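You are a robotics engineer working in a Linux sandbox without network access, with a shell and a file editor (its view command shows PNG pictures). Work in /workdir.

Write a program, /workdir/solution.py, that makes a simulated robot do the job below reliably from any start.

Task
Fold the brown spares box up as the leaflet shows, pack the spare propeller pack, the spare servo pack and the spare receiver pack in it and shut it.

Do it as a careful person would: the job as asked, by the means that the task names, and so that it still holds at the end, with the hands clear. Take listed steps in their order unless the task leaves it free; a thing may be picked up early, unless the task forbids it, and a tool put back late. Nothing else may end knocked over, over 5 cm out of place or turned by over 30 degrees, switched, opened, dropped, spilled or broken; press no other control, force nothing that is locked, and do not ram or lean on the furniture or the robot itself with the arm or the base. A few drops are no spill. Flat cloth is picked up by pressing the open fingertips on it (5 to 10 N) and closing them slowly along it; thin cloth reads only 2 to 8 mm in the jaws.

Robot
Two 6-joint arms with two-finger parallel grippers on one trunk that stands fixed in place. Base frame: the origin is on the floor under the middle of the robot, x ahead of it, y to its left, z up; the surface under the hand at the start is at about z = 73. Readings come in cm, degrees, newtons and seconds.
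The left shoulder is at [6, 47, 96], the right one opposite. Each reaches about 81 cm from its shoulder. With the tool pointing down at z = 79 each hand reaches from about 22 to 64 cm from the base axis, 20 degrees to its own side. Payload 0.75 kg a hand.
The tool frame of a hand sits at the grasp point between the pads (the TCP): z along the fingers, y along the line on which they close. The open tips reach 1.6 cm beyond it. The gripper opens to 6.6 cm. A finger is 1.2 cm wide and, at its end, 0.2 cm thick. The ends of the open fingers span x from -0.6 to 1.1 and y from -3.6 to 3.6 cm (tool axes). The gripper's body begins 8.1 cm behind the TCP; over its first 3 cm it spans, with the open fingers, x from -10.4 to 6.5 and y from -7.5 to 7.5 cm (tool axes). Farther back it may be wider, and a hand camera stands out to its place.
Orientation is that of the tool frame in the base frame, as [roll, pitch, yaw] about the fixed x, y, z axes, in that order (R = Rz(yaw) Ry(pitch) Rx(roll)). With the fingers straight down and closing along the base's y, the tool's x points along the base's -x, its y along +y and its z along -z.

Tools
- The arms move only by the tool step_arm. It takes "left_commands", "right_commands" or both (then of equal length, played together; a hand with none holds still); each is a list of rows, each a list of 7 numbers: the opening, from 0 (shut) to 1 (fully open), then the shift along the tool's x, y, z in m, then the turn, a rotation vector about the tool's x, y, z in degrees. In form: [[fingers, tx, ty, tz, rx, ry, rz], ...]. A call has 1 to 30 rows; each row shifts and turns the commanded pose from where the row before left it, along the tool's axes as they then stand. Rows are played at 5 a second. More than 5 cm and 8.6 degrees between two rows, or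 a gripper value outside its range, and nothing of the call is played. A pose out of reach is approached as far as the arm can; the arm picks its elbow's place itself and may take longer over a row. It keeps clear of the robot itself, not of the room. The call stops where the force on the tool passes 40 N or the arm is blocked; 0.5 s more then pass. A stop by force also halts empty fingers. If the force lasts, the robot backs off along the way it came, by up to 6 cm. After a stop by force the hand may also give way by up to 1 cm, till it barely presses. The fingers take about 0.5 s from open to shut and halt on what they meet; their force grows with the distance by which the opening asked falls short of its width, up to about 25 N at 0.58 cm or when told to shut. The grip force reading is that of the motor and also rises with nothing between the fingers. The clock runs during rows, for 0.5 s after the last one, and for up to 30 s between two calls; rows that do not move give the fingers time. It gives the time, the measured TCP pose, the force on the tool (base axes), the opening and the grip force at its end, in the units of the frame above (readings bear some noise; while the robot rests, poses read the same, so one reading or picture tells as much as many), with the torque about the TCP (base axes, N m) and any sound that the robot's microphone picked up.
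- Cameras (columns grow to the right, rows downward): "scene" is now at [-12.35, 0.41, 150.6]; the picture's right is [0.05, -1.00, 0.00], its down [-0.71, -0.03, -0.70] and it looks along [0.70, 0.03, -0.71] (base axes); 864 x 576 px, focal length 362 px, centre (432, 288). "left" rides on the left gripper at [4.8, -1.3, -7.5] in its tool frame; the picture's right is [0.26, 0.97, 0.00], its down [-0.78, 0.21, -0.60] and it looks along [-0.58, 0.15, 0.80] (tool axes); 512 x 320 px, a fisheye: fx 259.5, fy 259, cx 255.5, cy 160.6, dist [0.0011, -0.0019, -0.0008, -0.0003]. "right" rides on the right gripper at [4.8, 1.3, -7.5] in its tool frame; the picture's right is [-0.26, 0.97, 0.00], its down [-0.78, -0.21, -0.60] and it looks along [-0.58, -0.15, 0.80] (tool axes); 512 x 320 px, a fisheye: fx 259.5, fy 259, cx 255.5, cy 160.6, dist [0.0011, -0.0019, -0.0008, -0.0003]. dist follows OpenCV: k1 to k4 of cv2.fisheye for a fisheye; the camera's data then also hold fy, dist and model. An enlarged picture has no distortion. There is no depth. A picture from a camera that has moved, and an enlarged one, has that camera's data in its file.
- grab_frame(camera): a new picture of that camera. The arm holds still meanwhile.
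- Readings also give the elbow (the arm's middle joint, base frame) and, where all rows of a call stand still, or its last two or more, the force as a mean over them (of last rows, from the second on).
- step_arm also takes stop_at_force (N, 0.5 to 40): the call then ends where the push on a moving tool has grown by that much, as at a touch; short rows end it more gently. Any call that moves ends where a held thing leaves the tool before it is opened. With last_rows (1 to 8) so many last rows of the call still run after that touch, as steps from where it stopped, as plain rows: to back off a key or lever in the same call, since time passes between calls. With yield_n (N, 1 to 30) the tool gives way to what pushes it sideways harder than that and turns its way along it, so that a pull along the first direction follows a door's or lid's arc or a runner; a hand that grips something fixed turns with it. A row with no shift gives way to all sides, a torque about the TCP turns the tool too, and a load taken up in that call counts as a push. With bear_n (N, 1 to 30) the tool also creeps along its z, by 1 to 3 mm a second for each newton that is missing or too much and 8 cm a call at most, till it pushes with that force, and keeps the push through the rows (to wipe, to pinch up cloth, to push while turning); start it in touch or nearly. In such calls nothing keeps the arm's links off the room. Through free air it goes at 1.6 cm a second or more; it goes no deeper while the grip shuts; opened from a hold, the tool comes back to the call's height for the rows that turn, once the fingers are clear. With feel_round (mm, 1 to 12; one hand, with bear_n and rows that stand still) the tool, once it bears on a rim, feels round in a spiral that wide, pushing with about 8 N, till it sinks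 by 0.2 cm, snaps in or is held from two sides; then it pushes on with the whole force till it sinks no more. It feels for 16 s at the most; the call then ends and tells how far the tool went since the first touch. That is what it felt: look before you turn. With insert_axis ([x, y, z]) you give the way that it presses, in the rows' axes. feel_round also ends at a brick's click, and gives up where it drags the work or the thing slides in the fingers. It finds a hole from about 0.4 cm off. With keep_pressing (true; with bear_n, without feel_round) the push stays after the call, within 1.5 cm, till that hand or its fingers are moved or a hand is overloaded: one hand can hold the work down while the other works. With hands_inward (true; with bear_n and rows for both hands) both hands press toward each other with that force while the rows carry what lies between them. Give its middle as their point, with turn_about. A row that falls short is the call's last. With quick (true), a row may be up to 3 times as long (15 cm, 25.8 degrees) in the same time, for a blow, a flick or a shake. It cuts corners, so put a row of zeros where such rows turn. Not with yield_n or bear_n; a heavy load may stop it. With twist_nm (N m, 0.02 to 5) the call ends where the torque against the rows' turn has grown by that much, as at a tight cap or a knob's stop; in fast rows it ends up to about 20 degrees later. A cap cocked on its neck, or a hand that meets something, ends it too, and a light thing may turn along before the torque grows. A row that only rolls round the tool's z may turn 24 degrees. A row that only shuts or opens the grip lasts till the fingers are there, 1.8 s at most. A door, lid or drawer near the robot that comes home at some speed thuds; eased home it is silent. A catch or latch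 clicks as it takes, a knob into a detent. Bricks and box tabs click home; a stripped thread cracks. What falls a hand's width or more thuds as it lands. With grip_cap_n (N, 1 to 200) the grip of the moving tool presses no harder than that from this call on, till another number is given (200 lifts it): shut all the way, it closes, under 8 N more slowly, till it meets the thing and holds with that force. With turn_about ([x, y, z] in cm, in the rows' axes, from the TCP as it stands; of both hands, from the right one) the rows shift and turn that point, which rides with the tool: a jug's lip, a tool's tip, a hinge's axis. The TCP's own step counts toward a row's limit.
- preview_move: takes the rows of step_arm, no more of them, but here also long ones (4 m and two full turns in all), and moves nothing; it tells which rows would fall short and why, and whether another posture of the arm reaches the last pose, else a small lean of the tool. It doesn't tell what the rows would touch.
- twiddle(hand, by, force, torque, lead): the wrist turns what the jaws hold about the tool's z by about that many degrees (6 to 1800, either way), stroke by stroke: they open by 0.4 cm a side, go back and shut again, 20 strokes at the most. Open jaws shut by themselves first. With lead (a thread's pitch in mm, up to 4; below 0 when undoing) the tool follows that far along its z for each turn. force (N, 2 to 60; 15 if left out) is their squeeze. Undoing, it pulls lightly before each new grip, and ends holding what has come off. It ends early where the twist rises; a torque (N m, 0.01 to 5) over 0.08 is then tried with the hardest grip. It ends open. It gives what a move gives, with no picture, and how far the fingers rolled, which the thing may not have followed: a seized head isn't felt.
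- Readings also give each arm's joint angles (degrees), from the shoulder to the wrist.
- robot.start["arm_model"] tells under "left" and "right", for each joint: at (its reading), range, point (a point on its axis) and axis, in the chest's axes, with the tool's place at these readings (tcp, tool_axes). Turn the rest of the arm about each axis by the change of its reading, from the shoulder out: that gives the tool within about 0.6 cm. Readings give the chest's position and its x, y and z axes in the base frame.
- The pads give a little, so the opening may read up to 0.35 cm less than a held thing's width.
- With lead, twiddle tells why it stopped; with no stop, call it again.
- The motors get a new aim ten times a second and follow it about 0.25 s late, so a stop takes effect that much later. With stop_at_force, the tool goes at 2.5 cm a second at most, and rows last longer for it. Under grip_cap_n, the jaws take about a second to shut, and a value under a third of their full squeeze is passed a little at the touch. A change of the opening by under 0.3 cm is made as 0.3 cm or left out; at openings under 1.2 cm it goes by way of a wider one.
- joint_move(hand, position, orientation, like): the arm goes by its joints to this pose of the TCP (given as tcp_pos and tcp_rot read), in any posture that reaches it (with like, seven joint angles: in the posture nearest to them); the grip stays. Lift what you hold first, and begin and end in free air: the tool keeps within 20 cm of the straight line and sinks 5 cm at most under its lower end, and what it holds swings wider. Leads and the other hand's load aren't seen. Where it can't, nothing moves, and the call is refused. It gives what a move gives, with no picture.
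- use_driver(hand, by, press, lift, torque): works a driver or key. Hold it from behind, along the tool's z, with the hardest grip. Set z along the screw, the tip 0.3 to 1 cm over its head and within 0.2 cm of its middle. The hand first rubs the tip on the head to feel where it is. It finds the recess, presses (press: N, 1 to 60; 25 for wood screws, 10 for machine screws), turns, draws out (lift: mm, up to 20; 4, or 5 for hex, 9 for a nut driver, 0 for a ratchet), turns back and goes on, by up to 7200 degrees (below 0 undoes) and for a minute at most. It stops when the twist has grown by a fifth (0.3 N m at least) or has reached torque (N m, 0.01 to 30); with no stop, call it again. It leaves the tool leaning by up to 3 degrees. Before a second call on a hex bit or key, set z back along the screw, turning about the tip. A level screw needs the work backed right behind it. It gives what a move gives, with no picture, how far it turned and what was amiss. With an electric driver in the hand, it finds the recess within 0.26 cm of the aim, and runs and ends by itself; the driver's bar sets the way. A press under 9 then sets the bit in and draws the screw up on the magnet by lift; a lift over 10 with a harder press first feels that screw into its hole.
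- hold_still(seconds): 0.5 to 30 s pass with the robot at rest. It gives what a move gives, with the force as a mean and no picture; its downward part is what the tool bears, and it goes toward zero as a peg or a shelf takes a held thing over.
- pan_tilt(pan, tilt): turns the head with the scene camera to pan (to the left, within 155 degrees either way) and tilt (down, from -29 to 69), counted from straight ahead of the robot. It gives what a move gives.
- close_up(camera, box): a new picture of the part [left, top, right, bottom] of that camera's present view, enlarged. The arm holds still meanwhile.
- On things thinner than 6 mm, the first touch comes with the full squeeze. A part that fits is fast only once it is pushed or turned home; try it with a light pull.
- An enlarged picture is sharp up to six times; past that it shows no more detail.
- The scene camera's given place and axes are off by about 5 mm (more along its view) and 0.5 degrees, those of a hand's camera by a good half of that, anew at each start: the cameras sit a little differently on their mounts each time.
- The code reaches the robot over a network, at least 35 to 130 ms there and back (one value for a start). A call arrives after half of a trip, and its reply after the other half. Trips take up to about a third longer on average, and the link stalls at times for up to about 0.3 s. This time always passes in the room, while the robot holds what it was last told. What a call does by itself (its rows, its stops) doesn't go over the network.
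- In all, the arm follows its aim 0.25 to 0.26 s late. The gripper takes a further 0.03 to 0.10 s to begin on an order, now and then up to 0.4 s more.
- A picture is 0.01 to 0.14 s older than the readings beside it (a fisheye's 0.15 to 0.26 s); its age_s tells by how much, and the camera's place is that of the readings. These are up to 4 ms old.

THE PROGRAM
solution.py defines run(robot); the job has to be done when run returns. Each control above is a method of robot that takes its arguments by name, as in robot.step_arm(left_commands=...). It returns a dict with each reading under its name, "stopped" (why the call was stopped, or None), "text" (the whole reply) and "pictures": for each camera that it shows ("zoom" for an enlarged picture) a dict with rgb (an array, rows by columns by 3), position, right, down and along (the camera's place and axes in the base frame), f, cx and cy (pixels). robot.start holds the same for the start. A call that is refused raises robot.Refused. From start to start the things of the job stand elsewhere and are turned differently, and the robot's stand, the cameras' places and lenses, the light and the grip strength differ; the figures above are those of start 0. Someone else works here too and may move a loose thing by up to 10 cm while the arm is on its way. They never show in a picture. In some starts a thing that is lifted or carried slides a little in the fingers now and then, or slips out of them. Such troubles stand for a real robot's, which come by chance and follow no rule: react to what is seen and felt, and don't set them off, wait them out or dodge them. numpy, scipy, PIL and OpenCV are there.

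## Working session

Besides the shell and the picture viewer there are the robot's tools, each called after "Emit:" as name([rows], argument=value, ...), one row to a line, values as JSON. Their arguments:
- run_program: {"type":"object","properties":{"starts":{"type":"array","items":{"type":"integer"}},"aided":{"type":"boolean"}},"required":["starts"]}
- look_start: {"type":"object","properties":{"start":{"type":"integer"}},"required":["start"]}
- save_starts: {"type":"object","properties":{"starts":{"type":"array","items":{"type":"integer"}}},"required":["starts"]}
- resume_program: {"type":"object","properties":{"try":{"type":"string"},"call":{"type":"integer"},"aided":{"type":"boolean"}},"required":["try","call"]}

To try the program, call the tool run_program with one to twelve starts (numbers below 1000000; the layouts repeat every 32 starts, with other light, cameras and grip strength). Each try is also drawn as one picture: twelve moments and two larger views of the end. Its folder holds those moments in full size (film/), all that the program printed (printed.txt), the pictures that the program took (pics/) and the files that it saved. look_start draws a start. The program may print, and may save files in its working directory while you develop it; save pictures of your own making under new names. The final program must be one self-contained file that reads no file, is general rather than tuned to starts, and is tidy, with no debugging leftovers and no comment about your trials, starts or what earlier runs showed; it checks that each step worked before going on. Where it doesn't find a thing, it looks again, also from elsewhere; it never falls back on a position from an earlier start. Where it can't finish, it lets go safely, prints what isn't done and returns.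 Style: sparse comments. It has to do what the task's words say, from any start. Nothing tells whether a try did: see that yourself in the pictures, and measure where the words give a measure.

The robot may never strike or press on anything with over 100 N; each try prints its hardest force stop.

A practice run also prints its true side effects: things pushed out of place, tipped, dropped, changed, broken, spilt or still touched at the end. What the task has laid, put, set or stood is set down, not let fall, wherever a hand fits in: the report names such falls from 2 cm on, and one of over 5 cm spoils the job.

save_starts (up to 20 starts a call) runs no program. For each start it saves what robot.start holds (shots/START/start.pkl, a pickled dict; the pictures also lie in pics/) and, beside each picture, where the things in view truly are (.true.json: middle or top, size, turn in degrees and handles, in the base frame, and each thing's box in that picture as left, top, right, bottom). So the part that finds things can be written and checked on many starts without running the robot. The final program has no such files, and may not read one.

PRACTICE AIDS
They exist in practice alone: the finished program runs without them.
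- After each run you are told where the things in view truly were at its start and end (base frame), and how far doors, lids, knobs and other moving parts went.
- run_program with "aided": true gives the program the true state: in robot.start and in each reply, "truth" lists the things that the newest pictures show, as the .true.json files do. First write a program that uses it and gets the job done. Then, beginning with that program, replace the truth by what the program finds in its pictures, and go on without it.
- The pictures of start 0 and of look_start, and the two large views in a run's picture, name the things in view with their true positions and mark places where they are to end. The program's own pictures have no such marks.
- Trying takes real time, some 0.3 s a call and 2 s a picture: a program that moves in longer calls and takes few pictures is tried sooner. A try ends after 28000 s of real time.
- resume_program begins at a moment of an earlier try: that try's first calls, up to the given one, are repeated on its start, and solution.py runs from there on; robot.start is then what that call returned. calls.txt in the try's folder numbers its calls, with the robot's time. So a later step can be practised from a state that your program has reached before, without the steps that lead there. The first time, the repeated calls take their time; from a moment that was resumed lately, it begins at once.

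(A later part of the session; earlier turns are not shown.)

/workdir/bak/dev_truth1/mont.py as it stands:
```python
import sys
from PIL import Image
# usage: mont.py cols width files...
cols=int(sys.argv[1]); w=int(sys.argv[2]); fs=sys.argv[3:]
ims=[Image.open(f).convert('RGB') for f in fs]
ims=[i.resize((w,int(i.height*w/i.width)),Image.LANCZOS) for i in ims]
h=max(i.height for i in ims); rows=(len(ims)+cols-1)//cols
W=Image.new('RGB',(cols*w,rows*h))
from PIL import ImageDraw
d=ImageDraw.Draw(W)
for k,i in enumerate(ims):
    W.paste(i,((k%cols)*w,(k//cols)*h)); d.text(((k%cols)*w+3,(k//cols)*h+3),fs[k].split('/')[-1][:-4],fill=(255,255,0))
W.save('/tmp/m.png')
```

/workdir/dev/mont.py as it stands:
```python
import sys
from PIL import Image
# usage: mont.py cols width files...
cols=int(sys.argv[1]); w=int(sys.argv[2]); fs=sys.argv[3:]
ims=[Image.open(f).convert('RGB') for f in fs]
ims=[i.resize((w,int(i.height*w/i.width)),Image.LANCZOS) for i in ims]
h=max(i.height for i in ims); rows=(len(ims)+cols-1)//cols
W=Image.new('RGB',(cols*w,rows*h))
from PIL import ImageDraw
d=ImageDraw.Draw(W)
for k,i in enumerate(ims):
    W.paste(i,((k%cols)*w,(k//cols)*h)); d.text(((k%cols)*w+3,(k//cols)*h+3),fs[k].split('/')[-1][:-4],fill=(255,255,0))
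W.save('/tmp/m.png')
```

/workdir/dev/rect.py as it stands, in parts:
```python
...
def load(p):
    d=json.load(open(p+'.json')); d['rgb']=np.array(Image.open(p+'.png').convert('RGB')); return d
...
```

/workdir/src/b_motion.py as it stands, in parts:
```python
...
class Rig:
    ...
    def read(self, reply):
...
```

```bash
cd /workdir; cat runs/058_start1/printed.txt | tail -40; ls runs/058_start1 runs/058_start1/film; tail -15 runs/058_start1/calls.txt | cut -c1-400
```

```text
 6 look 44.0,6.9,186 e[0.2 -0.9 -0.5] q0.96 
 66 look 43.8,7.9,186 e[-0 0.1 -0.3] q0.96 
cal True [-0.9 0.7 -0.5 3.3 0.6 0.3] [0.2 -0.2 -0.1 -0.8 1 2.5]
table 23.5 46.5 -42.5 62.0 ['[37 33 39]', '[47 42 47]', '[43 -35 15]']
 77 grip propeller 3.81 [0.3 -0.6 3.4] 
 79 set 3.81 [-2.5 -1.2 5] [-0.2 -0 0] 
  >>80 stopped in row 14 (right hand): the force on the tool passed its limit at 45 N (the readings are from after th
Traceback (most recent call last):
  File "solution.py", line 1503, in run
    steps_from(prepare(robot), 0)
               ~~~~~~~^^^^^^^
  File "solution.py", line 1486, in prepare
    park(job, pack)
    ~~~~^^^^^^^^^^^
  File "solution.py", line 1292, in park
    set_down(job, h, pack, np.array([x, y, TABLE]), yaw, 3)
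    ~~~~~~~~^^^^^^^^^^^^^^^^^^^^^^^^^^^^^^^^^^^^^^^^^^^^^^^
  File "solution.py", line 1251, in set_down
    rig.go(h, [dict(grip=min(1, (pack.size[1] + 1.2) / OPEN), rows=2), dict(rows=3), dict(force=NONE), dict(tip=h.tip + 5 * UP, speed=6) if h.tip[2] < TABLE + 5 else dict(rows=1),
    ~~~~~~^^^^^^^^^^^^^^^^^^^^^^^^^^^^^^^^^^^^^^^^^^^^^^^^^^^^^^^^^^^^^^^^^^^^^^^^^^^^^^^^^^^^^^^^^^^^^^^^^^^^^^^^^^^^^^^^^^^^^^^^^^^^^^^^^^^^^^^^^^^^^^^^^^^^^^^^^^^^^^^^^^^^^^^^^
  File "solution.py", line 249, in go
    self.move(*((path, other) if h is self.A else (other, path)))
    ~~~~~~~~~^^^^^^^^^^^^^^^^^^^^^^^^^^^^^^^^^^^^^^^^^^^^^^^^^^^^
  File "solution.py", line 242, in move
    raise Stuck(stopped)
<run_path>.Stuck: stopped in row 14 (right hand): the force on the tool passed its limit at 45 N (the readings are from after the stop); the commanded pose is now the measured one
runs/058_start1:
calls.txt
film
film.png
looks.pkl
pics
printed.txt
solution.py

runs/058_start1/film:
00_0s.png
01_12s.png
02_19s.png
03_33s.png
04_38s.png
05_54s.png
06_59s.png
07_74s.png
08_79s.png
09_93s.png
10_98s.png
11_106s.png
66 88.5 s close_up
67 88.9 s close_up
68 89.0 s close_up
69 89.2 s close_up
70 89.4 s close_up
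71 89.8 s close_up
72 91.3 s joint_move
73 93.0 s step_arm
74 94.2 s step_arm
75 94.3 s grab_frame
76 94.4 s close_up
77 98.3 s step_arm
78 100.5 s step_arm
79 102.0 s step_arm
80 106.3 s step_arm
```

```bash
cd /workdir; ls runs/058_start1/pics | tail -12; python3 dev/mont.py 2 864 runs/058_start1/film/10_98s.png runs/058_start1/film/11_106s.png $(ls runs/058_start1/pics/*.png | tail -3); python3 - <<'P'
from PIL import Image
print(Image.open('/workdir/runs/058_start1/film.png').size)
P
```

```text
080_zoom.json
080_zoom.png
081_zoom.json
081_zoom.png
082_zoom.json
082_zoom.png
083_zoom.json
083_zoom.png
088_right.json
088_right.png
089_zoom.json
089_zoom.png
(1280, 1000)
```

View /workdir/runs/058_start1/film.png

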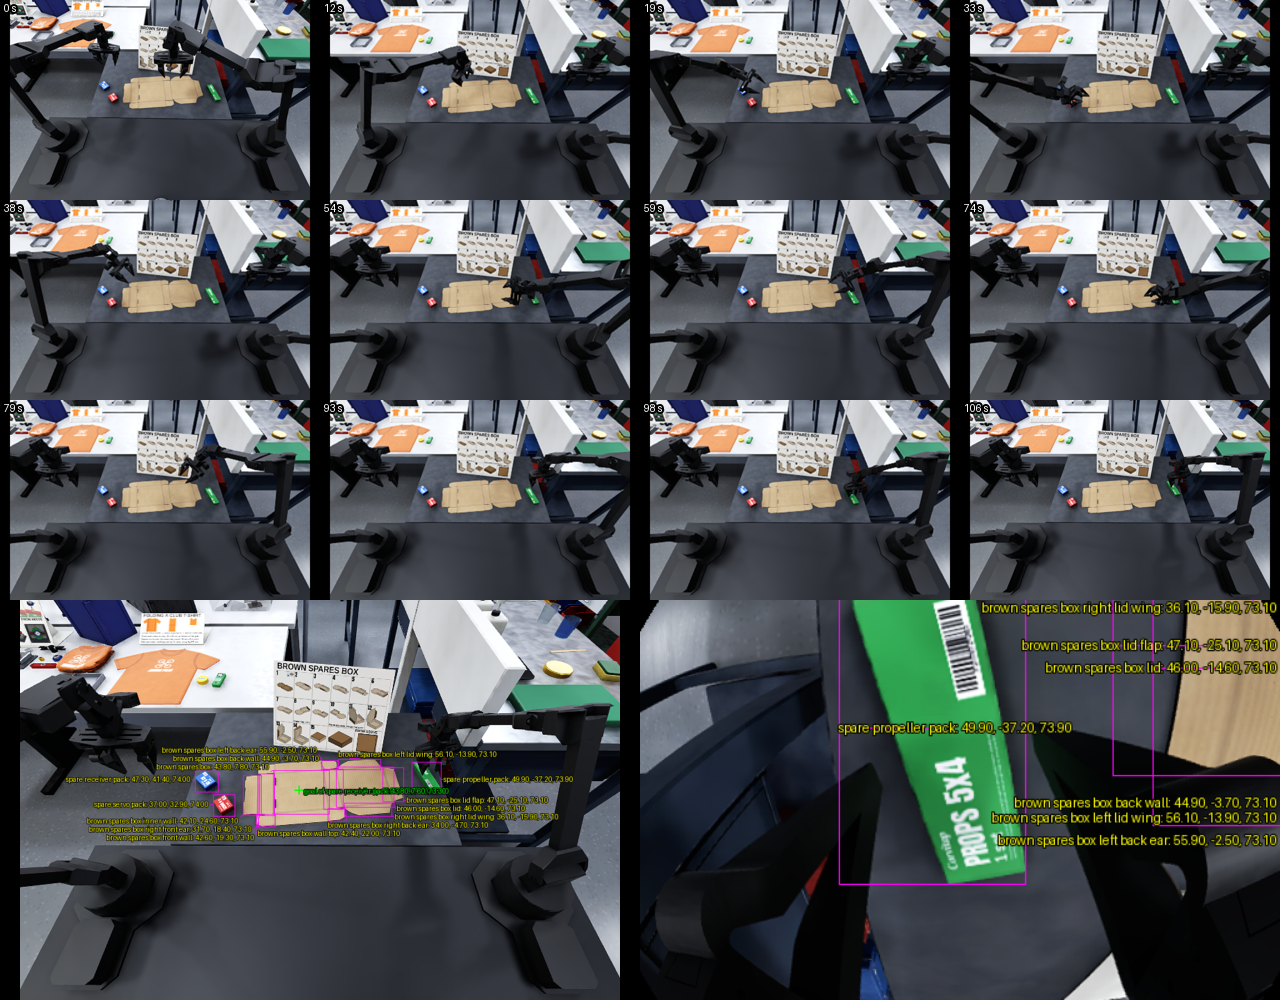

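```bash
cd /workdir; cat > solution.py <<'P'
import numpy as np
def run(robot):
    def show(r):
        print(r['right_tcp_pos'], r['right_tcp_rot'], r['right_wrist_force'], r['right_joint angles'], r['right_elbow'], r['stopped'])
    show(robot.start)
    show(robot.step_arm(right_commands=[[.8,0,0,0,0,0,0]]*4))
    for k in range(14):
        r = robot.step_arm(right_commands=[[.8,0,0,-.005,0,0,0]]*2, stop_at_force=20)
        show(r)
        if r['stopped']: break
    robot.pan_tilt(pan=-35, tilt=45)
    robot.grab_frame(camera='scene')
    robot.close_up(camera='scene', box=[282,150,582,350])
P
```

```text
(no output)
```

Emit:
resume_program(try="058_start1", call=79)

```text
start 1: the program ran to its end; ended at 114 s after 12 calls; force stops 1, the hardest at 44 N; side effects: none; picture: runs/059_start1/film.png
truly, at the start (base frame, cm): brown spares box middle [43.8, 7.8, 73.1], turned -174.0 degrees; spare propeller pack middle [42.7, -34.8, 73.9], turned -165.0 degrees; brown spares box inside top [43.8, 7.6, 73.3], turned -174.0 degrees; spare servo pack middle [37.0, 32.9, 74.0], turned 39.0 degrees; spare receiver pack middle [47.3, 41.4, 74.0], turned 45.0 degrees; brown spares box inner wall middle [42.1, 24.6, 73.1], turned to 0.0 degrees (shut 90.0, open 0.0); brown spares box wall top middle [42.4, 22.0, 73.1], turned to -0.0 degrees (shut 90.0, open 0.0); brown spares box front wall middle [42.6, 19.3, 73.1], turned to -0.0 degrees (shut 90.0, open 0.0); brown spares box left front ear middle [53.6, 20.6, 73.1], turned to -0.0 degrees (shut 90.0, open 0.0); brown spares box right front ear middle [31.7, 18.4, 73.1], turned to -0.0 degrees (shut 90.0, open 0.0); brown spares box right back ear middle [34.0, -4.7, 73.1],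 turned to 0.0 degrees (shut 90.0, open 0.0); brown spares box left side middle [54.8, 8.9, 73.1], turned to 0.0 degrees (shut 90.0, open 0.0); brown spares box right side middle [32.8, 6.7, 73.1], turned to 0.0 degrees (shut 90.0, open 0.0); brown spares box right lid wing middle [36.1, -15.9, 73.1], turned to 0.0 degrees (shut 90.0, open 0.0); brown spares box back wall middle [44.9, -3.7, 73.1], turned to -0.0 degrees (shut 90.0, open 0.0); brown spares box lid middle [46.0, -14.6, 73.1], turned to 0.0 degrees (shut 90.0, open 0.0)
truly, at the end (base frame, cm): brown spares box middle [43.8, 7.8, 73.1], turned -174.0 degrees; spare propeller pack middle [49.9, -37.2, 73.9], turned -165.0 degrees; brown spares box inside top [43.8, 7.6, 73.3], turned -174.0 degrees; spare servo pack middle [37.0, 32.9, 74.0], turned 39.0 degrees; spare receiver pack middle [47.3, 41.4, 74.0], turned 45.0 degrees; brown spares box lid flap middle [47.1, -25.1, 73.1], turned to 0.0 degrees (shut 90.0, open 0.0); brown spares box lid middle [46.0, -14.6, 73.1], turned to 0.0 degrees (shut 90.0, open 0.0); brown spares box left lid wing middle [56.1, -13.9, 73.1], turned to 0.0 degrees (shut 90.0, open 0.0); brown spares box right lid wing middle [36.1, -15.9, 73.1], turned to 0.0 degrees (shut 90.0, open 0.0); brown spares box back wall middle [44.9, -3.7, 73.1], turned to -0.0 degrees (shut 90.0, open 0.0); brown spares box left back ear middle [55.9, -2.5, 73.1], turned to 0.0 degrees (shut 90.0, open 0.0); brown spares box right back ear middle [34.0, -4.7, 73.1], turned to 0.0 degrees (shut 90.0, open 0.0); brown spares box inner wall middle [42.1, 24.6, 73.1], turned to 0.0 degrees (shut 90.0, open 0.0); brown spares box right front ear middle [31.7, 18.4, 73.1], turned to -0.0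 degrees (shut 90.0, open 0.0); brown spares box wall top middle [42.4, 22.0, 73.1], turned to -0.0 degrees (shut 90.0, open 0.0); brown spares box front wall middle [42.6, 19.3, 73.1], turned to -0.0 degrees (shut 90.0, open 0.0)
truly, parts that move: brown spares box inner wall turns from 90 (shut) to 0 (open) degrees: 0 at the start, 0 to 0 on the way, 0 at the end; brown spares box wall top turns from 90 (shut) to 0 (open) degrees: -0 at the start, -0 to -0 on the way, -0 at the end; brown spares box front wall turns from 90 (shut) to 0 (open) degrees: -0 at the start, -0 to -0 on the way, -0 at the end; brown spares box left front ear turns from 90 (shut) to 0 (open) degrees: -0 at the start, -0 to -0 on the way, -0 at the end; brown spares box right front ear turns from 90 (shut) to 0 (open) degrees: -0 at the start, -0 to -0 on the way, -0 at the end; brown spares box right back ear turns from 90 (shut) to 0 (open) degrees: 0 at the start, 0 to 0 on the way, 0 at the end; brown spares box left side turns from 90 (shut) to 0 (open) degrees: 0 at the start, 0 to 0 on the way, 0 at the end; brown spares box right side turns from 90 (shut) to 0 (open) degrees: 0 at the start, 0 to 0 on the way, 0 at the end
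[50.23, -37.14, 75.23] [179.5, 0.6, -163.5] [-1.8, -0.5, 5.6] [12.3, 38.4, 0.0, 95.0, 0.7, 46.1, -4.7] [28.79, -42.01, 115.79] None
[50.24, -37.17, 75.23] [179.6, 0.7, -163.4] [0.2, 0.4, 0.1] [12.3, 38.4, 0.0, 95.0, 0.6, 46.0, -4.8] [28.79, -42.01, 115.79] None
[49.96, -37.2, 75.22] [179.4, -0.1, -163.1] [3.9, 1.0, -1.6] [12.3, 38.4, 0.0, 95.0, 0.8, 46.8, -5.2] [28.79, -42.01, 115.79] None
[49.71, -37.28, 75.96] [179.4, -0.6, -163.0] [6.2, 2.5, -2.6] [12.3, 37.3, 0.0, 95.3, 0.7, 48.1, -5.2] [28.41, -42.1, 116.2] None
[49.58, -37.3, 76.76] [179.4, -1.0, -163.0] [3.0, 1.2, -2.5] [12.3, 36.4, 0.0, 95.3, 0.7, 49.5, -5.2] [28.09, -42.19, 116.6] None
[49.5, -37.32, 77.7] [179.4, -1.1, -163.0] [1.8, -0.1, -3.4] [12.3, 35.1, 0.0, 95.3, 0.7, 50.8, -5.2] [27.6, -42.29, 117.08] None
[49.36, -37.34, 78.18] [179.3, -1.5, -162.9] [5.4, 1.0, -11.0] [12.3, 34.5, 0.0, 95.2, 0.8, 51.8, -5.4] [27.4, -42.29, 117.3] None
[49.09, -37.36, 78.2] [179.0, -2.2, -162.3] [11.9, 2.8, -23.1] [12.3, 34.5, 0.0, 95.2, 1.0, 52.6, -6.1] [27.4, -42.29, 117.3] None
[48.74, -37.34, 78.26] [178.6, -3.2, -161.7] [13.2, 1.9, -34.4] [12.3, 34.5, 0.0, 95.2, 1.3, 53.7, -6.8] [27.4, -42.31, 117.39] None
[48.54, -37.33, 78.28] [178.3, -3.7, -161.3] [5.5, 0.5, -16.5] [12.2, 34.5, 0.0, 95.2, 1.6, 54.3, -7.4] [27.39, -42.39, 117.3] stopped in row 2 (right hand): the force on the tool passed its limit at 44 N (the readings are from after the stop); the commanded pose is now the measured one
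```

```bash
cd /workdir; ls runs/059_start1/pics; python3 dev/mont.py 2 864 $(ls runs/059_start1/pics/*scene*.png runs/059_start1/pics/*zoom*.png | tail -2)
```

```text
108_scene.json
108_scene.png
109_zoom.json
109_zoom.png
```

View /tmp/m.png

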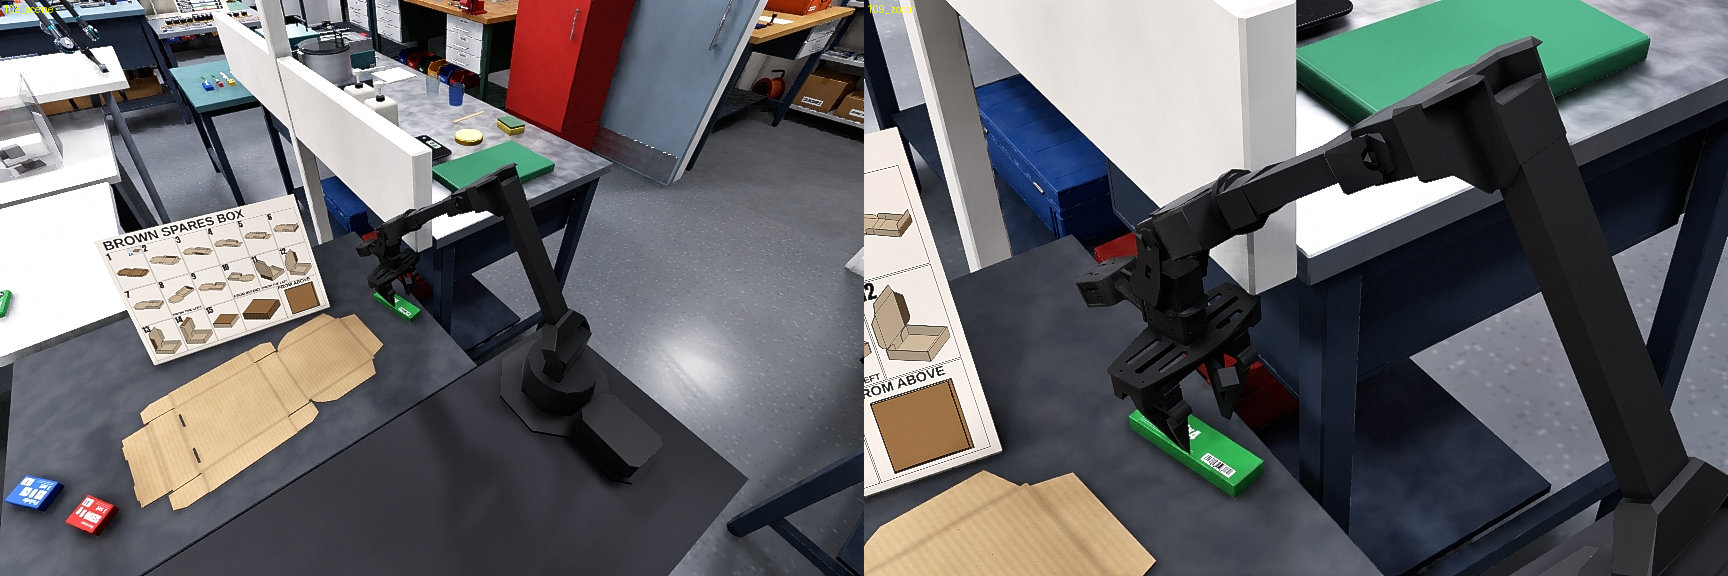

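```bash
cd /workdir; cat > solution.py <<'P'
import numpy as np
from scipy.spatial.transform import Rotation as Rot
def run(robot):
    last = [robot.start]
    def show(r, s=''):
        last[0] = r
        print(s, r['right_tcp_pos'], r['right_wrist_force'], r['right_moment'], r['right_joint angles'], r['right_elbow'], (r['stopped'] or '')[:60])
        return r['stopped']
    def go(v, n, **k):
        R = Rot.from_euler('xyz', last[0]['right_tcp_rot'], degrees=True).as_matrix()
        return show(robot.step_arm(right_commands=[[.95, *(R.T @ np.array(v) / 100 / n).tolist(), 0,0,0]]*n, **k), str(v))
    go([0,0,0], 4)
    go([0,0,3.6], 6)
    go([0,0,2.], 6)
    go([0,4,0], 8)
    go([0,0,2.], 6)
    go([-4,0,0], 8)
    go([0,0,2.], 6)
    go([-4,0,0], 8)
    go([0,0,2.], 6)
    go([0,0,2.], 6)
    go([0,0,2.], 6)
    go([8,-4,0.], 16, stop_at_force=15)
    robot.pan_tilt(pan=-45, tilt=10)
    robot.grab_frame(camera='scene')
P
```

```text
(no output)
```

Emit:
resume_program(try="058_start1", call=79)

```text
start 1: the program ran to its end; ended at 128 s after 14 calls; force stops 1, the hardest at 50 N; side effects: none; picture: runs/060_start1/film.png
truly, at the start (base frame, cm): brown spares box middle [43.8, 7.8, 73.1], turned -174.0 degrees; spare propeller pack middle [42.7, -34.8, 73.9], turned -165.0 degrees; brown spares box inside top [43.8, 7.6, 73.3], turned -174.0 degrees; spare servo pack middle [37.0, 32.9, 74.0], turned 39.0 degrees; spare receiver pack middle [47.3, 41.4, 74.0], turned 45.0 degrees; brown spares box inner wall middle [42.1, 24.6, 73.1], turned to 0.0 degrees (shut 90.0, open 0.0); brown spares box wall top middle [42.4, 22.0, 73.1], turned to -0.0 degrees (shut 90.0, open 0.0); brown spares box front wall middle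 [42.6, 19.3, 73.1], turned to -0.0 degrees (shut 90.0, open 0.0); brown spares box left front ear middle [53.6, 20.6, 73.1], turned to -0.0 degrees (shut 90.0, open 0.0); brown spares box right front ear middle [31.7, 18.4, 73.1], turned to -0.0 degrees (shut 90.0, open 0.0); brown spares box right back ear middle [34.0, -4.7, 73.1], turned to 0.0 degrees (shut 90.0, open 0.0); brown spares box left side middle [54.8, 8.9, 73.1], turned to 0.0 degrees (shut 90.0, open 0.0); brown spares box right side middle [32.8, 6.7, 73.1], turned to 0.0 degrees (shut 90.0, open 0.0); brown spares box right lid wing middle [36.1, -15.9, 73.1], turned to 0.0 degrees (shut 90.0, open 0.0); brown spares box back wall middle [44.9, -3.7, 73.1], turned to -0.0 degrees (shut 90.0, open 0.0); brown spares box lid middle [46.0, -14.6, 73.1], turned to 0.0 degrees (shut 90.0, open 0.0)
truly, at the end (base frame, cm): brown spares box middle [43.8, 7.8, 73.1], turned -174.0 degrees; spare propeller pack middle [49.9, -37.2, 73.9], turned -165.0 degrees; brown spares box inside top [43.8, 7.6, 73.3], turned -174.0 degrees; spare servo pack middle [37.0, 32.9, 74.0], turned 39.0 degrees; spare receiver pack middle [47.3, 41.4, 74.0], turned 45.0 degrees; brown spares box lid flap middle [47.1, -25.1, 73.1], turned to 0.0 degrees (shut 90.0, open 0.0); brown spares box lid middle [46.0, -14.6, 73.1], turned to 0.0 degrees (shut 90.0, open 0.0); brown spares box right lid wing middle [36.1, -15.9, 73.1], turned to 0.0 degrees (shut 90.0, open 0.0); brown spares box inner wall middle [42.1, 24.6, 73.1], turned to 0.0 degrees (shut 90.0, open 0.0); brown spares box back wall middle [44.9, -3.7, 73.1], turned to -0.0 degrees (shut 90.0, open 0.0); brown spares box right front ear middle [31.7, 18.4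, 73.1], turned to -0.0 degrees (shut 90.0, open 0.0); brown spares box right back ear middle [34.0, -4.7, 73.1], turned to 0.0 degrees (shut 90.0, open 0.0); brown spares box wall top middle [42.4, 22.0, 73.1], turned to -0.0 degrees (shut 90.0, open 0.0); brown spares box front wall middle [42.6, 19.3, 73.1], turned to -0.0 degrees (shut 90.0, open 0.0)
truly, parts that move: brown spares box inner wall turns from 90 (shut) to 0 (open) degrees: 0 at the start, 0 to 0 on the way, 0 at the end; brown spares box wall top turns from 90 (shut) to 0 (open) degrees: -0 at the start, -0 to -0 on the way, -0 at the end; brown spares box front wall turns from 90 (shut) to 0 (open) degrees: -0 at the start, -0 to -0 on the way, -0 at the end; brown spares box left front ear turns from 90 (shut) to 0 (open) degrees: -0 at the start, -0 to -0 on the way, -0 at the end; brown spares box right front ear turns from 90 (shut) to 0 (open) degrees: -0 at the start, -0 to -0 on the way, -0 at the end; brown spares box right back ear turns from 90 (shut) to 0 (open) degrees: 0 at the start, 0 to 0 on the way, 0 at the end; brown spares box left side turns from 90 (shut) to 0 (open) degrees: 0 at the start, 0 to 0 on the way, 0 at the end; brown spares box right side turns from 90 (shut) to 0 (open) degrees: 0 at the start, 0 to 0 on the way, 0 at the end
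[0, 0, 0] [50.24, -37.17, 75.23] [0.2, 0.4, 0.1] [0.06, -0.06, 0.02] [12.3, 38.4, 0.0, 95.0, 0.6, 46.0, -4.8] [28.79, -42.01, 115.79] 
[0, 0, 3.6] [49.55, -37.31, 77.18] [1.3, 0.4, -3.1] [0.03, -0.04, -0.02] [12.3, 35.9, 0.0, 95.0, 0.7, 50.5, -5.2] [27.88, -42.21, 116.81] 
[0, 0, 2.0] [49.32, -37.31, 78.2] [11.8, 1.2, -17.3] [0.92, 0.78, 0.47] [12.3, 34.7, 0.0, 95.0, 0.9, 52.3, -5.7] [27.5, -42.3, 117.28] 
[0, 4, 0] [49.43, -37.17, 78.15] [-3.1, -14.5, -21.5] [2.95, 0.55, 0.42] [12.6, 35.5, 0.0, 93.5, 0.6, 54.0, -1.4] [27.71, -42.19, 116.98] 
[0, 0, 2.0] [49.27, -37.18, 78.11] [2.5, 0.8, -1.7] [0.0, 0.11, 0.1] [12.4, 35.6, 0.0, 93.3, 1.0, 54.7, -2.2] [27.81, -42.19, 116.89] stopped in row 6 (right hand): the force on the tool passed 
[-4, 0, 0] [45.37, -37.33, 77.85] [5.4, 0.3, -2.7] [-0.02, 0.04, 0.07] [13.4, 30.8, 0.0, 103.5, 1.0, 49.7, -1.1] [25.89, -42.2, 118.68] 
[0, 0, 2.0] [45.19, -37.31, 79.71] [5.4, 0.9, -2.8] [0.0, -0.07, 0.09] [13.5, 28.1, 0.0, 103.7, 1.0, 52.1, -1.1] [24.91, -42.49, 119.59] 
[-4, 0, 0] [41.36, -37.32, 79.85] [4.3, -0.5, -2.9] [-0.05, 0.0, 0.08] [14.9, 22.9, 0.0, 113.0, 1.1, 48.0, 0.2] [22.59, -42.6, 121.29] 
[0, 0, 2.0] [41.03, -37.34, 81.61] [1.3, -0.2, -2.9] [0.02, -0.05, 0.07] [14.9, 20.2, 0.0, 113.1, 1.1, 50.9, 0.3] [21.41, -42.9, 122.1] 
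[0, 0, 2.0] [40.92, -37.35, 83.43] [0.7, -0.4, -4.1] [0.04, -0.07, 0.04] [15.0, 17.9, 0.0, 112.4, 1.1, 54.2, 0.3] [20.4, -43.18, 122.7] 
[0, 0, 2.0] [40.84, -37.37, 85.39] [-1.3, 0.8, -4.0] [0.04, -0.04, 0.04] [15.0, 15.4, 0.0, 111.5, 1.1, 57.6, 0.3] [19.31, -43.5, 123.3] 
[8, -4, 0.0] [45.39, -39.09, 86.16] [3.1, 1.5, 0.4] [-0.06, -0.15, -0.13] [11.0, 20.6, 0.0, 101.3, 0.7, 62.2, -2.7] [21.88, -43.92, 121.99] stopped in row 12 (right hand): the force on the tool change
```

```bash
cd /workdir; cat > /tmp/t7.py <<'P'
import json, numpy as np, glob
def ray(js, uv):
    c = json.load(open(js)); 
    c = c.get('camera', c)
    d = np.array(c['along']) + np.array(c['right'])*(uv[0]-c['cx'])/c['f'] + np.array(c['down'])*(uv[1]-c['cy'])/c['f']
    return np.array(c['position']), d/np.linalg.norm(d)
print(open('runs/059_start1/pics/109_zoom.json').read()[:600])
for name, uv in (('bottom near-left', (1250-864, 283)), ('bottom near-right', (1296-864, 290)), ('top near-left', (1245-864, 15)), ('top near-right', (1297-864, 5)), ('bottom far', (1110-864,150)), ('top far', (1205-864,0))):
    p, d = ray('runs/059_start1/pics/109_zoom.json', uv)
    print(name, [np.round(p + d*(y-p[1])/d[1],1).tolist() for y in (-42,-44,-46,-48)])
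P
python3 /tmp/t7.py; python3 dev/mont.py 4 480 $(for k in 0 2 3 5 8 11 14 17 20 23 26 28; do ls shots/$k/pics/*scene.png; done)
```

```text
{"position": [-13.82, -4.82, 150.66], "right": [-0.5737, -0.8191, 0.0], "down": [-0.5782, 0.405, -0.7083], "along": [0.5802, -0.4063, -0.7059], "f": 1127.1, "cx": 432.0, "cy": 397.4, "age_s": 0.047}
bottom near-left [[45.7, -42.0, 93.7], [48.9, -44.0, 90.7], [52.1, -46.0, 87.6], [55.3, -48.0, 84.5]]
bottom near-right [[39.3, -42.0, 97.3], [42.1, -44.0, 94.4], [45.0, -46.0, 91.6], [47.8, -48.0, 88.7]]
top near-left [[45.1, -42.0, 116.5], [48.2, -44.0, 114.7], [51.4, -46.0, 112.8], [54.6, -48.0, 111.0]]
top near-right [[39.2, -42.0, 119.5], [42.0, -44.0, 117.8], [44.9, -46.0, 116.1], [47.7, -48.0, 114.5]]
bottom far [[69.0, -42.0, 93.8], [73.4, -44.0, 90.8], [77.9, -46.0, 87.7], [82.3, -48.0, 84.6]]
top far [[50.1, -42.0, 115.5], [53.5, -44.0, 113.7], [57.0, -46.0, 111.8], [60.4, -48.0, 109.9]]
```

View /tmp/m.png

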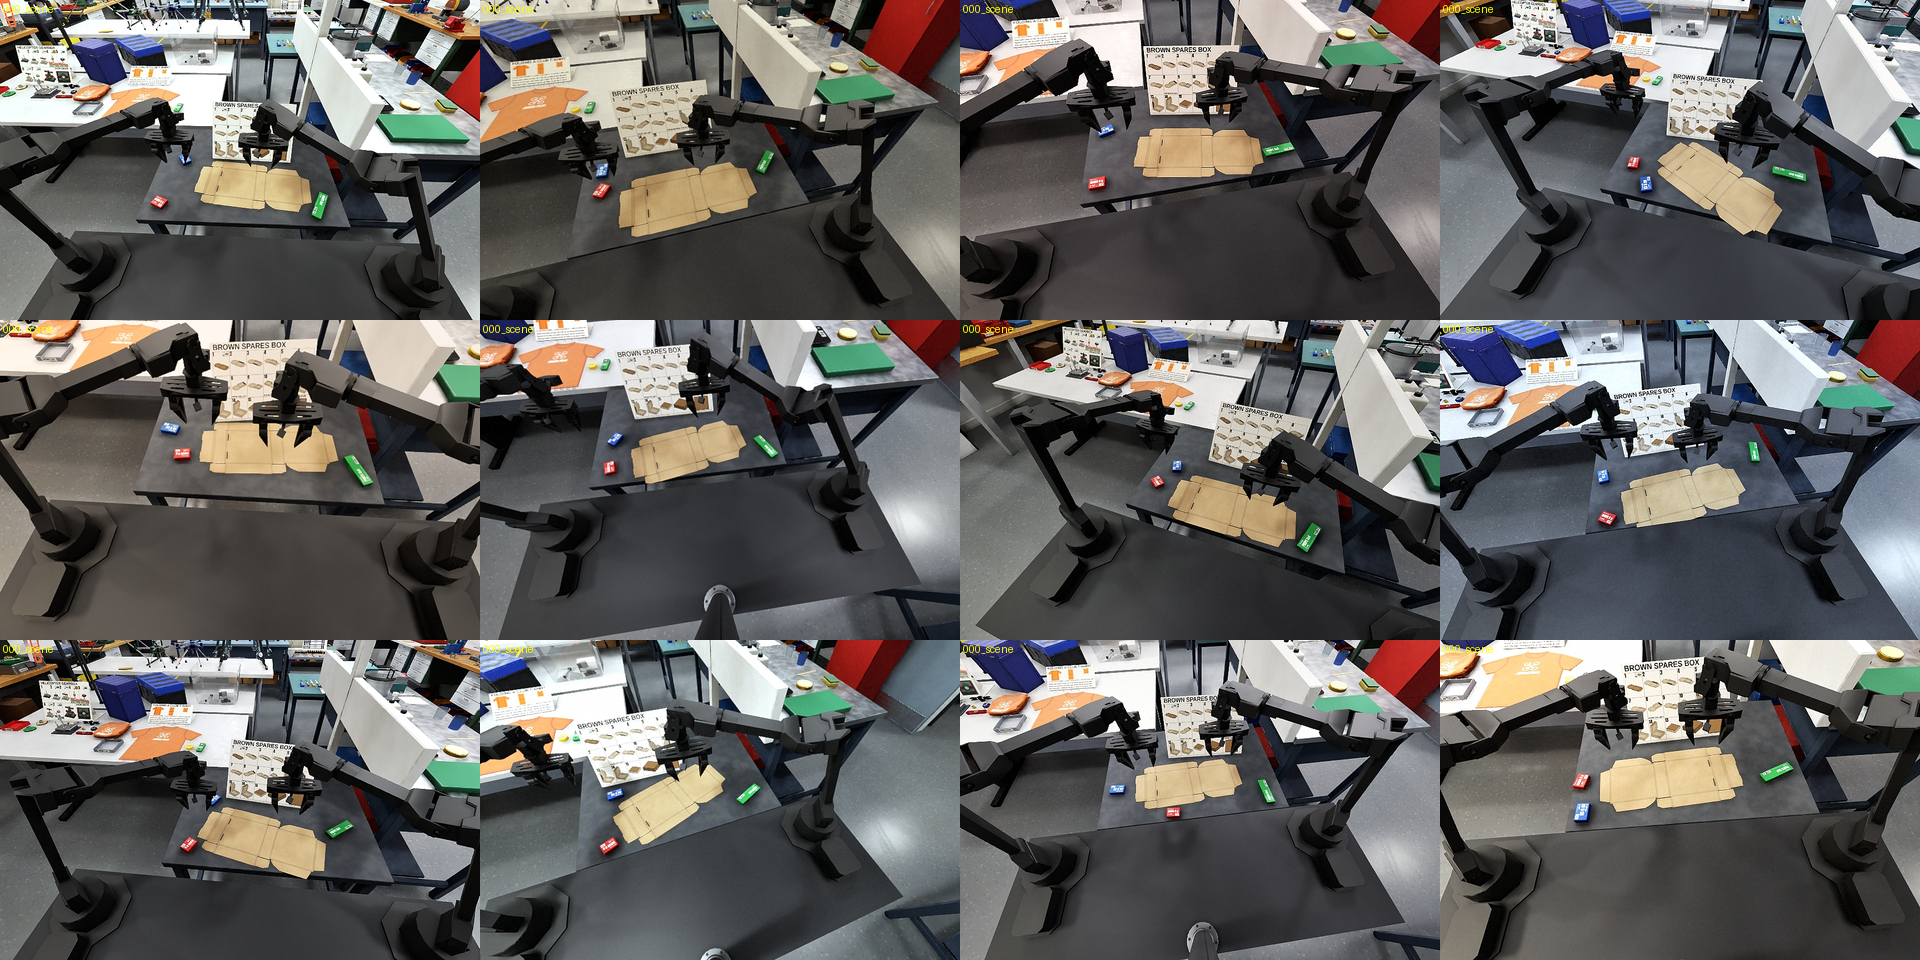

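```bash
cd /workdir
cat /tmp/t6.py; cat dev/lib2.py; cat dev/dry2.py
```

```text
exec(open('/workdir/dev/lib2.py').read().replace('[a-d]','[a-y]'))
ims=[]
for k in range(32):
    s=pickle.load(open(f'shots/{k}/start.pkl','rb')); T=truth_of(k)
    class R: start=s
    job=Job(R); m=k==28
    if m: job.rig=Rig(R,s,True)
    F=(lambda p:p*[1,-1,-1]+[0,0,180]) if m else (lambda p:p)
    v=View(job.rig,s['pictures']['scene']); job.box.pose=F(true_pose(T))
    for p in job.packs:
        t=T[f'spare {p.name} pack']; p.pose=F(np.array([*t['centre'][:2],t['yaw']]))
    job.table=Table(v,np.array([job.box.pose]+[p.pose for p in job.packs]))
    im=np.clip(from_above(v,v.rgb)[0],0,255).astype(np.uint8); im[work_area(job,1.4),2]=160; im[~job.table.top]//=3; im[job.table.leaflet,0]=0
    for p in job.packs:
        if in_the_way(job,p):
            d=np.linalg.norm(p.pose[:2]-hand_for(job,p).chain.s[:2])
            try:
                p.pose=parking_place(job,p); im[footprint([p.corners()],0)]=(255,0,255)
                if d>56.5: print(k,p.name,'far',d)
            except Stuck as e: print(k,e)
    im=im[::-1,::-1][20:140,15:245].copy(); cv2.putText(im,str(k),(3,18),0,.6,(255,255,0),2); ims.append(im)
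sheet(ims,6,scale=1.2)
import pickle, json, glob, sys, time
for f in sorted(glob.glob('/workdir/src/[a-d]_*.py')):
    exec(compile(open(f).read(), f, 'exec'))
from PIL import Image
np.set_printoptions(suppress=True, linewidth=170, precision=2)
def sheet(ims, cols, name='/tmp/m.png', scale=1):
    h, w = max(i.shape[0] for i in ims), max(i.shape[1] for i in ims)
    ims = [np.pad(i, ((0, h - i.shape[0]), (0, w - i.shape[1]), (0, 0))) for i in ims]
    ims = ims + [np.zeros_like(ims[0])] * (-len(ims) % cols)
    im = np.vstack([np.hstack(ims[k:k + cols]) for k in range(0, len(ims), cols)])
    Image.fromarray(cv2.resize(im, None, fx=scale, fy=scale, interpolation=cv2.INTER_AREA)).save(name)
def draw(e):
    im = e.view.rgb.astype(np.uint8).copy()
    im[e.view.hidden > 0, 2] = 110
    for p, ok, d in zip(e.uv, e.seen, e.dashed):
        cv2.circle(im, tuple(np.round(p).astype(int).tolist()), 1, ((0, 255, 255) if d else (0, 255, 0)) if ok else (255, 0, 0), -1)
    return im
def truth_of(k):
    T = {}
    for c in ('left', 'right', 'scene'):
        T.update({x['name']: x for x in list(json.load(open(f'/workdir/shots/{k}/pics/000_{c}.true.json')).values())[1]})
    return T
def true_pose(T):
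    b = T['brown spares box']
    return np.array([*b['centre'][:2], b['yaw'] % 360])
"""python3 dev/dry2.py 'cx,cy,yaw' 'statement' [-v]: dry run; prints the tightest clearances and joint ranges per step"""
exec(open('/workdir/dev/lib2.py').read().replace('[a-d]', '[a-y]'))
from scipy.spatial import cKDTree
_b = {}; exec(open('/workdir/dev/kin.py').read() + open('/workdir/dev/motion.py').read() + open('/workdir/dev/body.py').read(), _b)
verbose = '-v' in sys.argv
start = pickle.load(open('/workdir/shots/1/start.pkl', 'rb'))
class Fake:
    Refused = ZeroDivisionError
    def __getattr__(self, n):
        return lambda **k: dict(start, stopped=None, text='')
fake = Fake(); fake.start = start
job = Job(fake); rig, box = job.rig, job.box; A, B = rig.hands
box.pose = np.array(list(map(float, sys.argv[1].split(','))))
job.table = Table.__new__(Table); job.table.near, job.table.left, job.table.right = 29.5, 30, -59
def echo(self, reply):
    for h in self.hands:
        h.at, h.gap, h.facing, h.now, h.felt = h.tip, max(.9, h.grip * 6.6), h.R, h.q, NONE
Rig.read = echo; Job.look = lambda *a, **k: None; Job.view_from = lambda *a: None
register = lambda *a: None; adjust = lambda *a: 0; box.found = []
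note = lambda *a, **k: None
trace, worst = {}, {}
_cmd = Hand.command
def cmd(self, q, force):
    trace.setdefault(self, []).append(q)
    return _cmd(self, q, force)
Hand.command = cmd
def cloud(h, q):
    p, R = h.chain.fk(q); body, fingers = _b['hand_points'](h.grip * 6.6, h.side)
    Bm = rz(q[0]) @ ry(q[1] + q[2] - np.pi / 2)
    return np.vstack([p + body @ R.T, p - R[:, 2] * HAND + _b['_block'](-30, 0, -2.8, 2.8, -2.8, 2.8, 1.5) @ Bm.T]), p + fingers @ R.T
def report(kind):
    T = {h: trace.get(h, [h.q]) for h in rig.hands}; n = max(map(len, T.values()))
    card = cKDTree(points(box.shape(), RIM_PANEL, RIM[:, 0])); m = dict(hands=99, plat=99, low=99, card=99, leaf=99, q4=99, lim=99)
    for k in sorted(set(list(range(0, n, 3)) + [n - 1])):
        S = [cloud(h, T[h][min(k, len(T[h]) - 1)]) for h in T]
        m['hands'] = min(m['hands'], cKDTree(np.vstack(S[0])).query(np.vstack(S[1])[::3], distance_upper_bound=12)[0].min())
        for (P, F), h in zip(S, T):
            if h in trace:
                m['plat'] = min(m['plat'], np.hypot(np.maximum(P[:, 0] - 14.3, 0), np.maximum(P[:, 2] - 91.2, 0)).min()); m['low'] = min(m['low'], P[:, 2].min() - 73)
                m['card'] = min(m['card'], card.query((np.vstack([P, F]) if kind == 'j' else P)[::2], distance_upper_bound=12)[0].min())
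                X = np.vstack([P, F]); m['leaf'] = min(m['leaf'], 61 - (X[:, 0] - (X[:, 2] - 73) * .2)[(X[:, 2] < 105) & (abs(X[:, 1]) < 35)].max(initial=0))
    for h in trace:
        Q = np.array(trace[h]); m['lim'] = min(m['lim'], np.degrees(min((Q - LIMITS[:, 0]).min(), (LIMITS[:, 1] - Q).min())))
        if kind == 'm': m['q4'] = min(m['q4'], np.degrees(abs(Q[:, 4]).min()))
    if verbose: print(' ', kind, ''.join('AB'[h is B] for h in trace), ' '.join(f'{k} {v:.1f}' for k, v in m.items() if v < (15 if k in ('q4', 'lim') else 5)))
    for k, v in m.items(): worst[kind + ':' + k] = min(worst.get(kind + ':' + k, 99), v)
    trace.clear()
_move, _jump = Rig.move, Rig.jump
def move(self, *a, **k):
    trace.clear(); _move(self, *a, **k); report('m')
def jump(self, h, *a, **k):
    q = h.q; _jump(self, h, *a, **k); trace.clear(); trace[h] = list(np.linspace(q, h.q, 31)); report('j')
Rig.move, Rig.jump = move, jump
for st in sys.argv[2].split(';'):
    try:
        exec(st.strip())
    except Stuck as e:
        print('STUCK', e)
    if worst: print(st.strip(), '|', ' '.join(f'{k} {v:.1f}' for k, v in worst.items() if v < (15 if k[2:] in ('q4', 'lim') else 4)))
    worst.clear()
```

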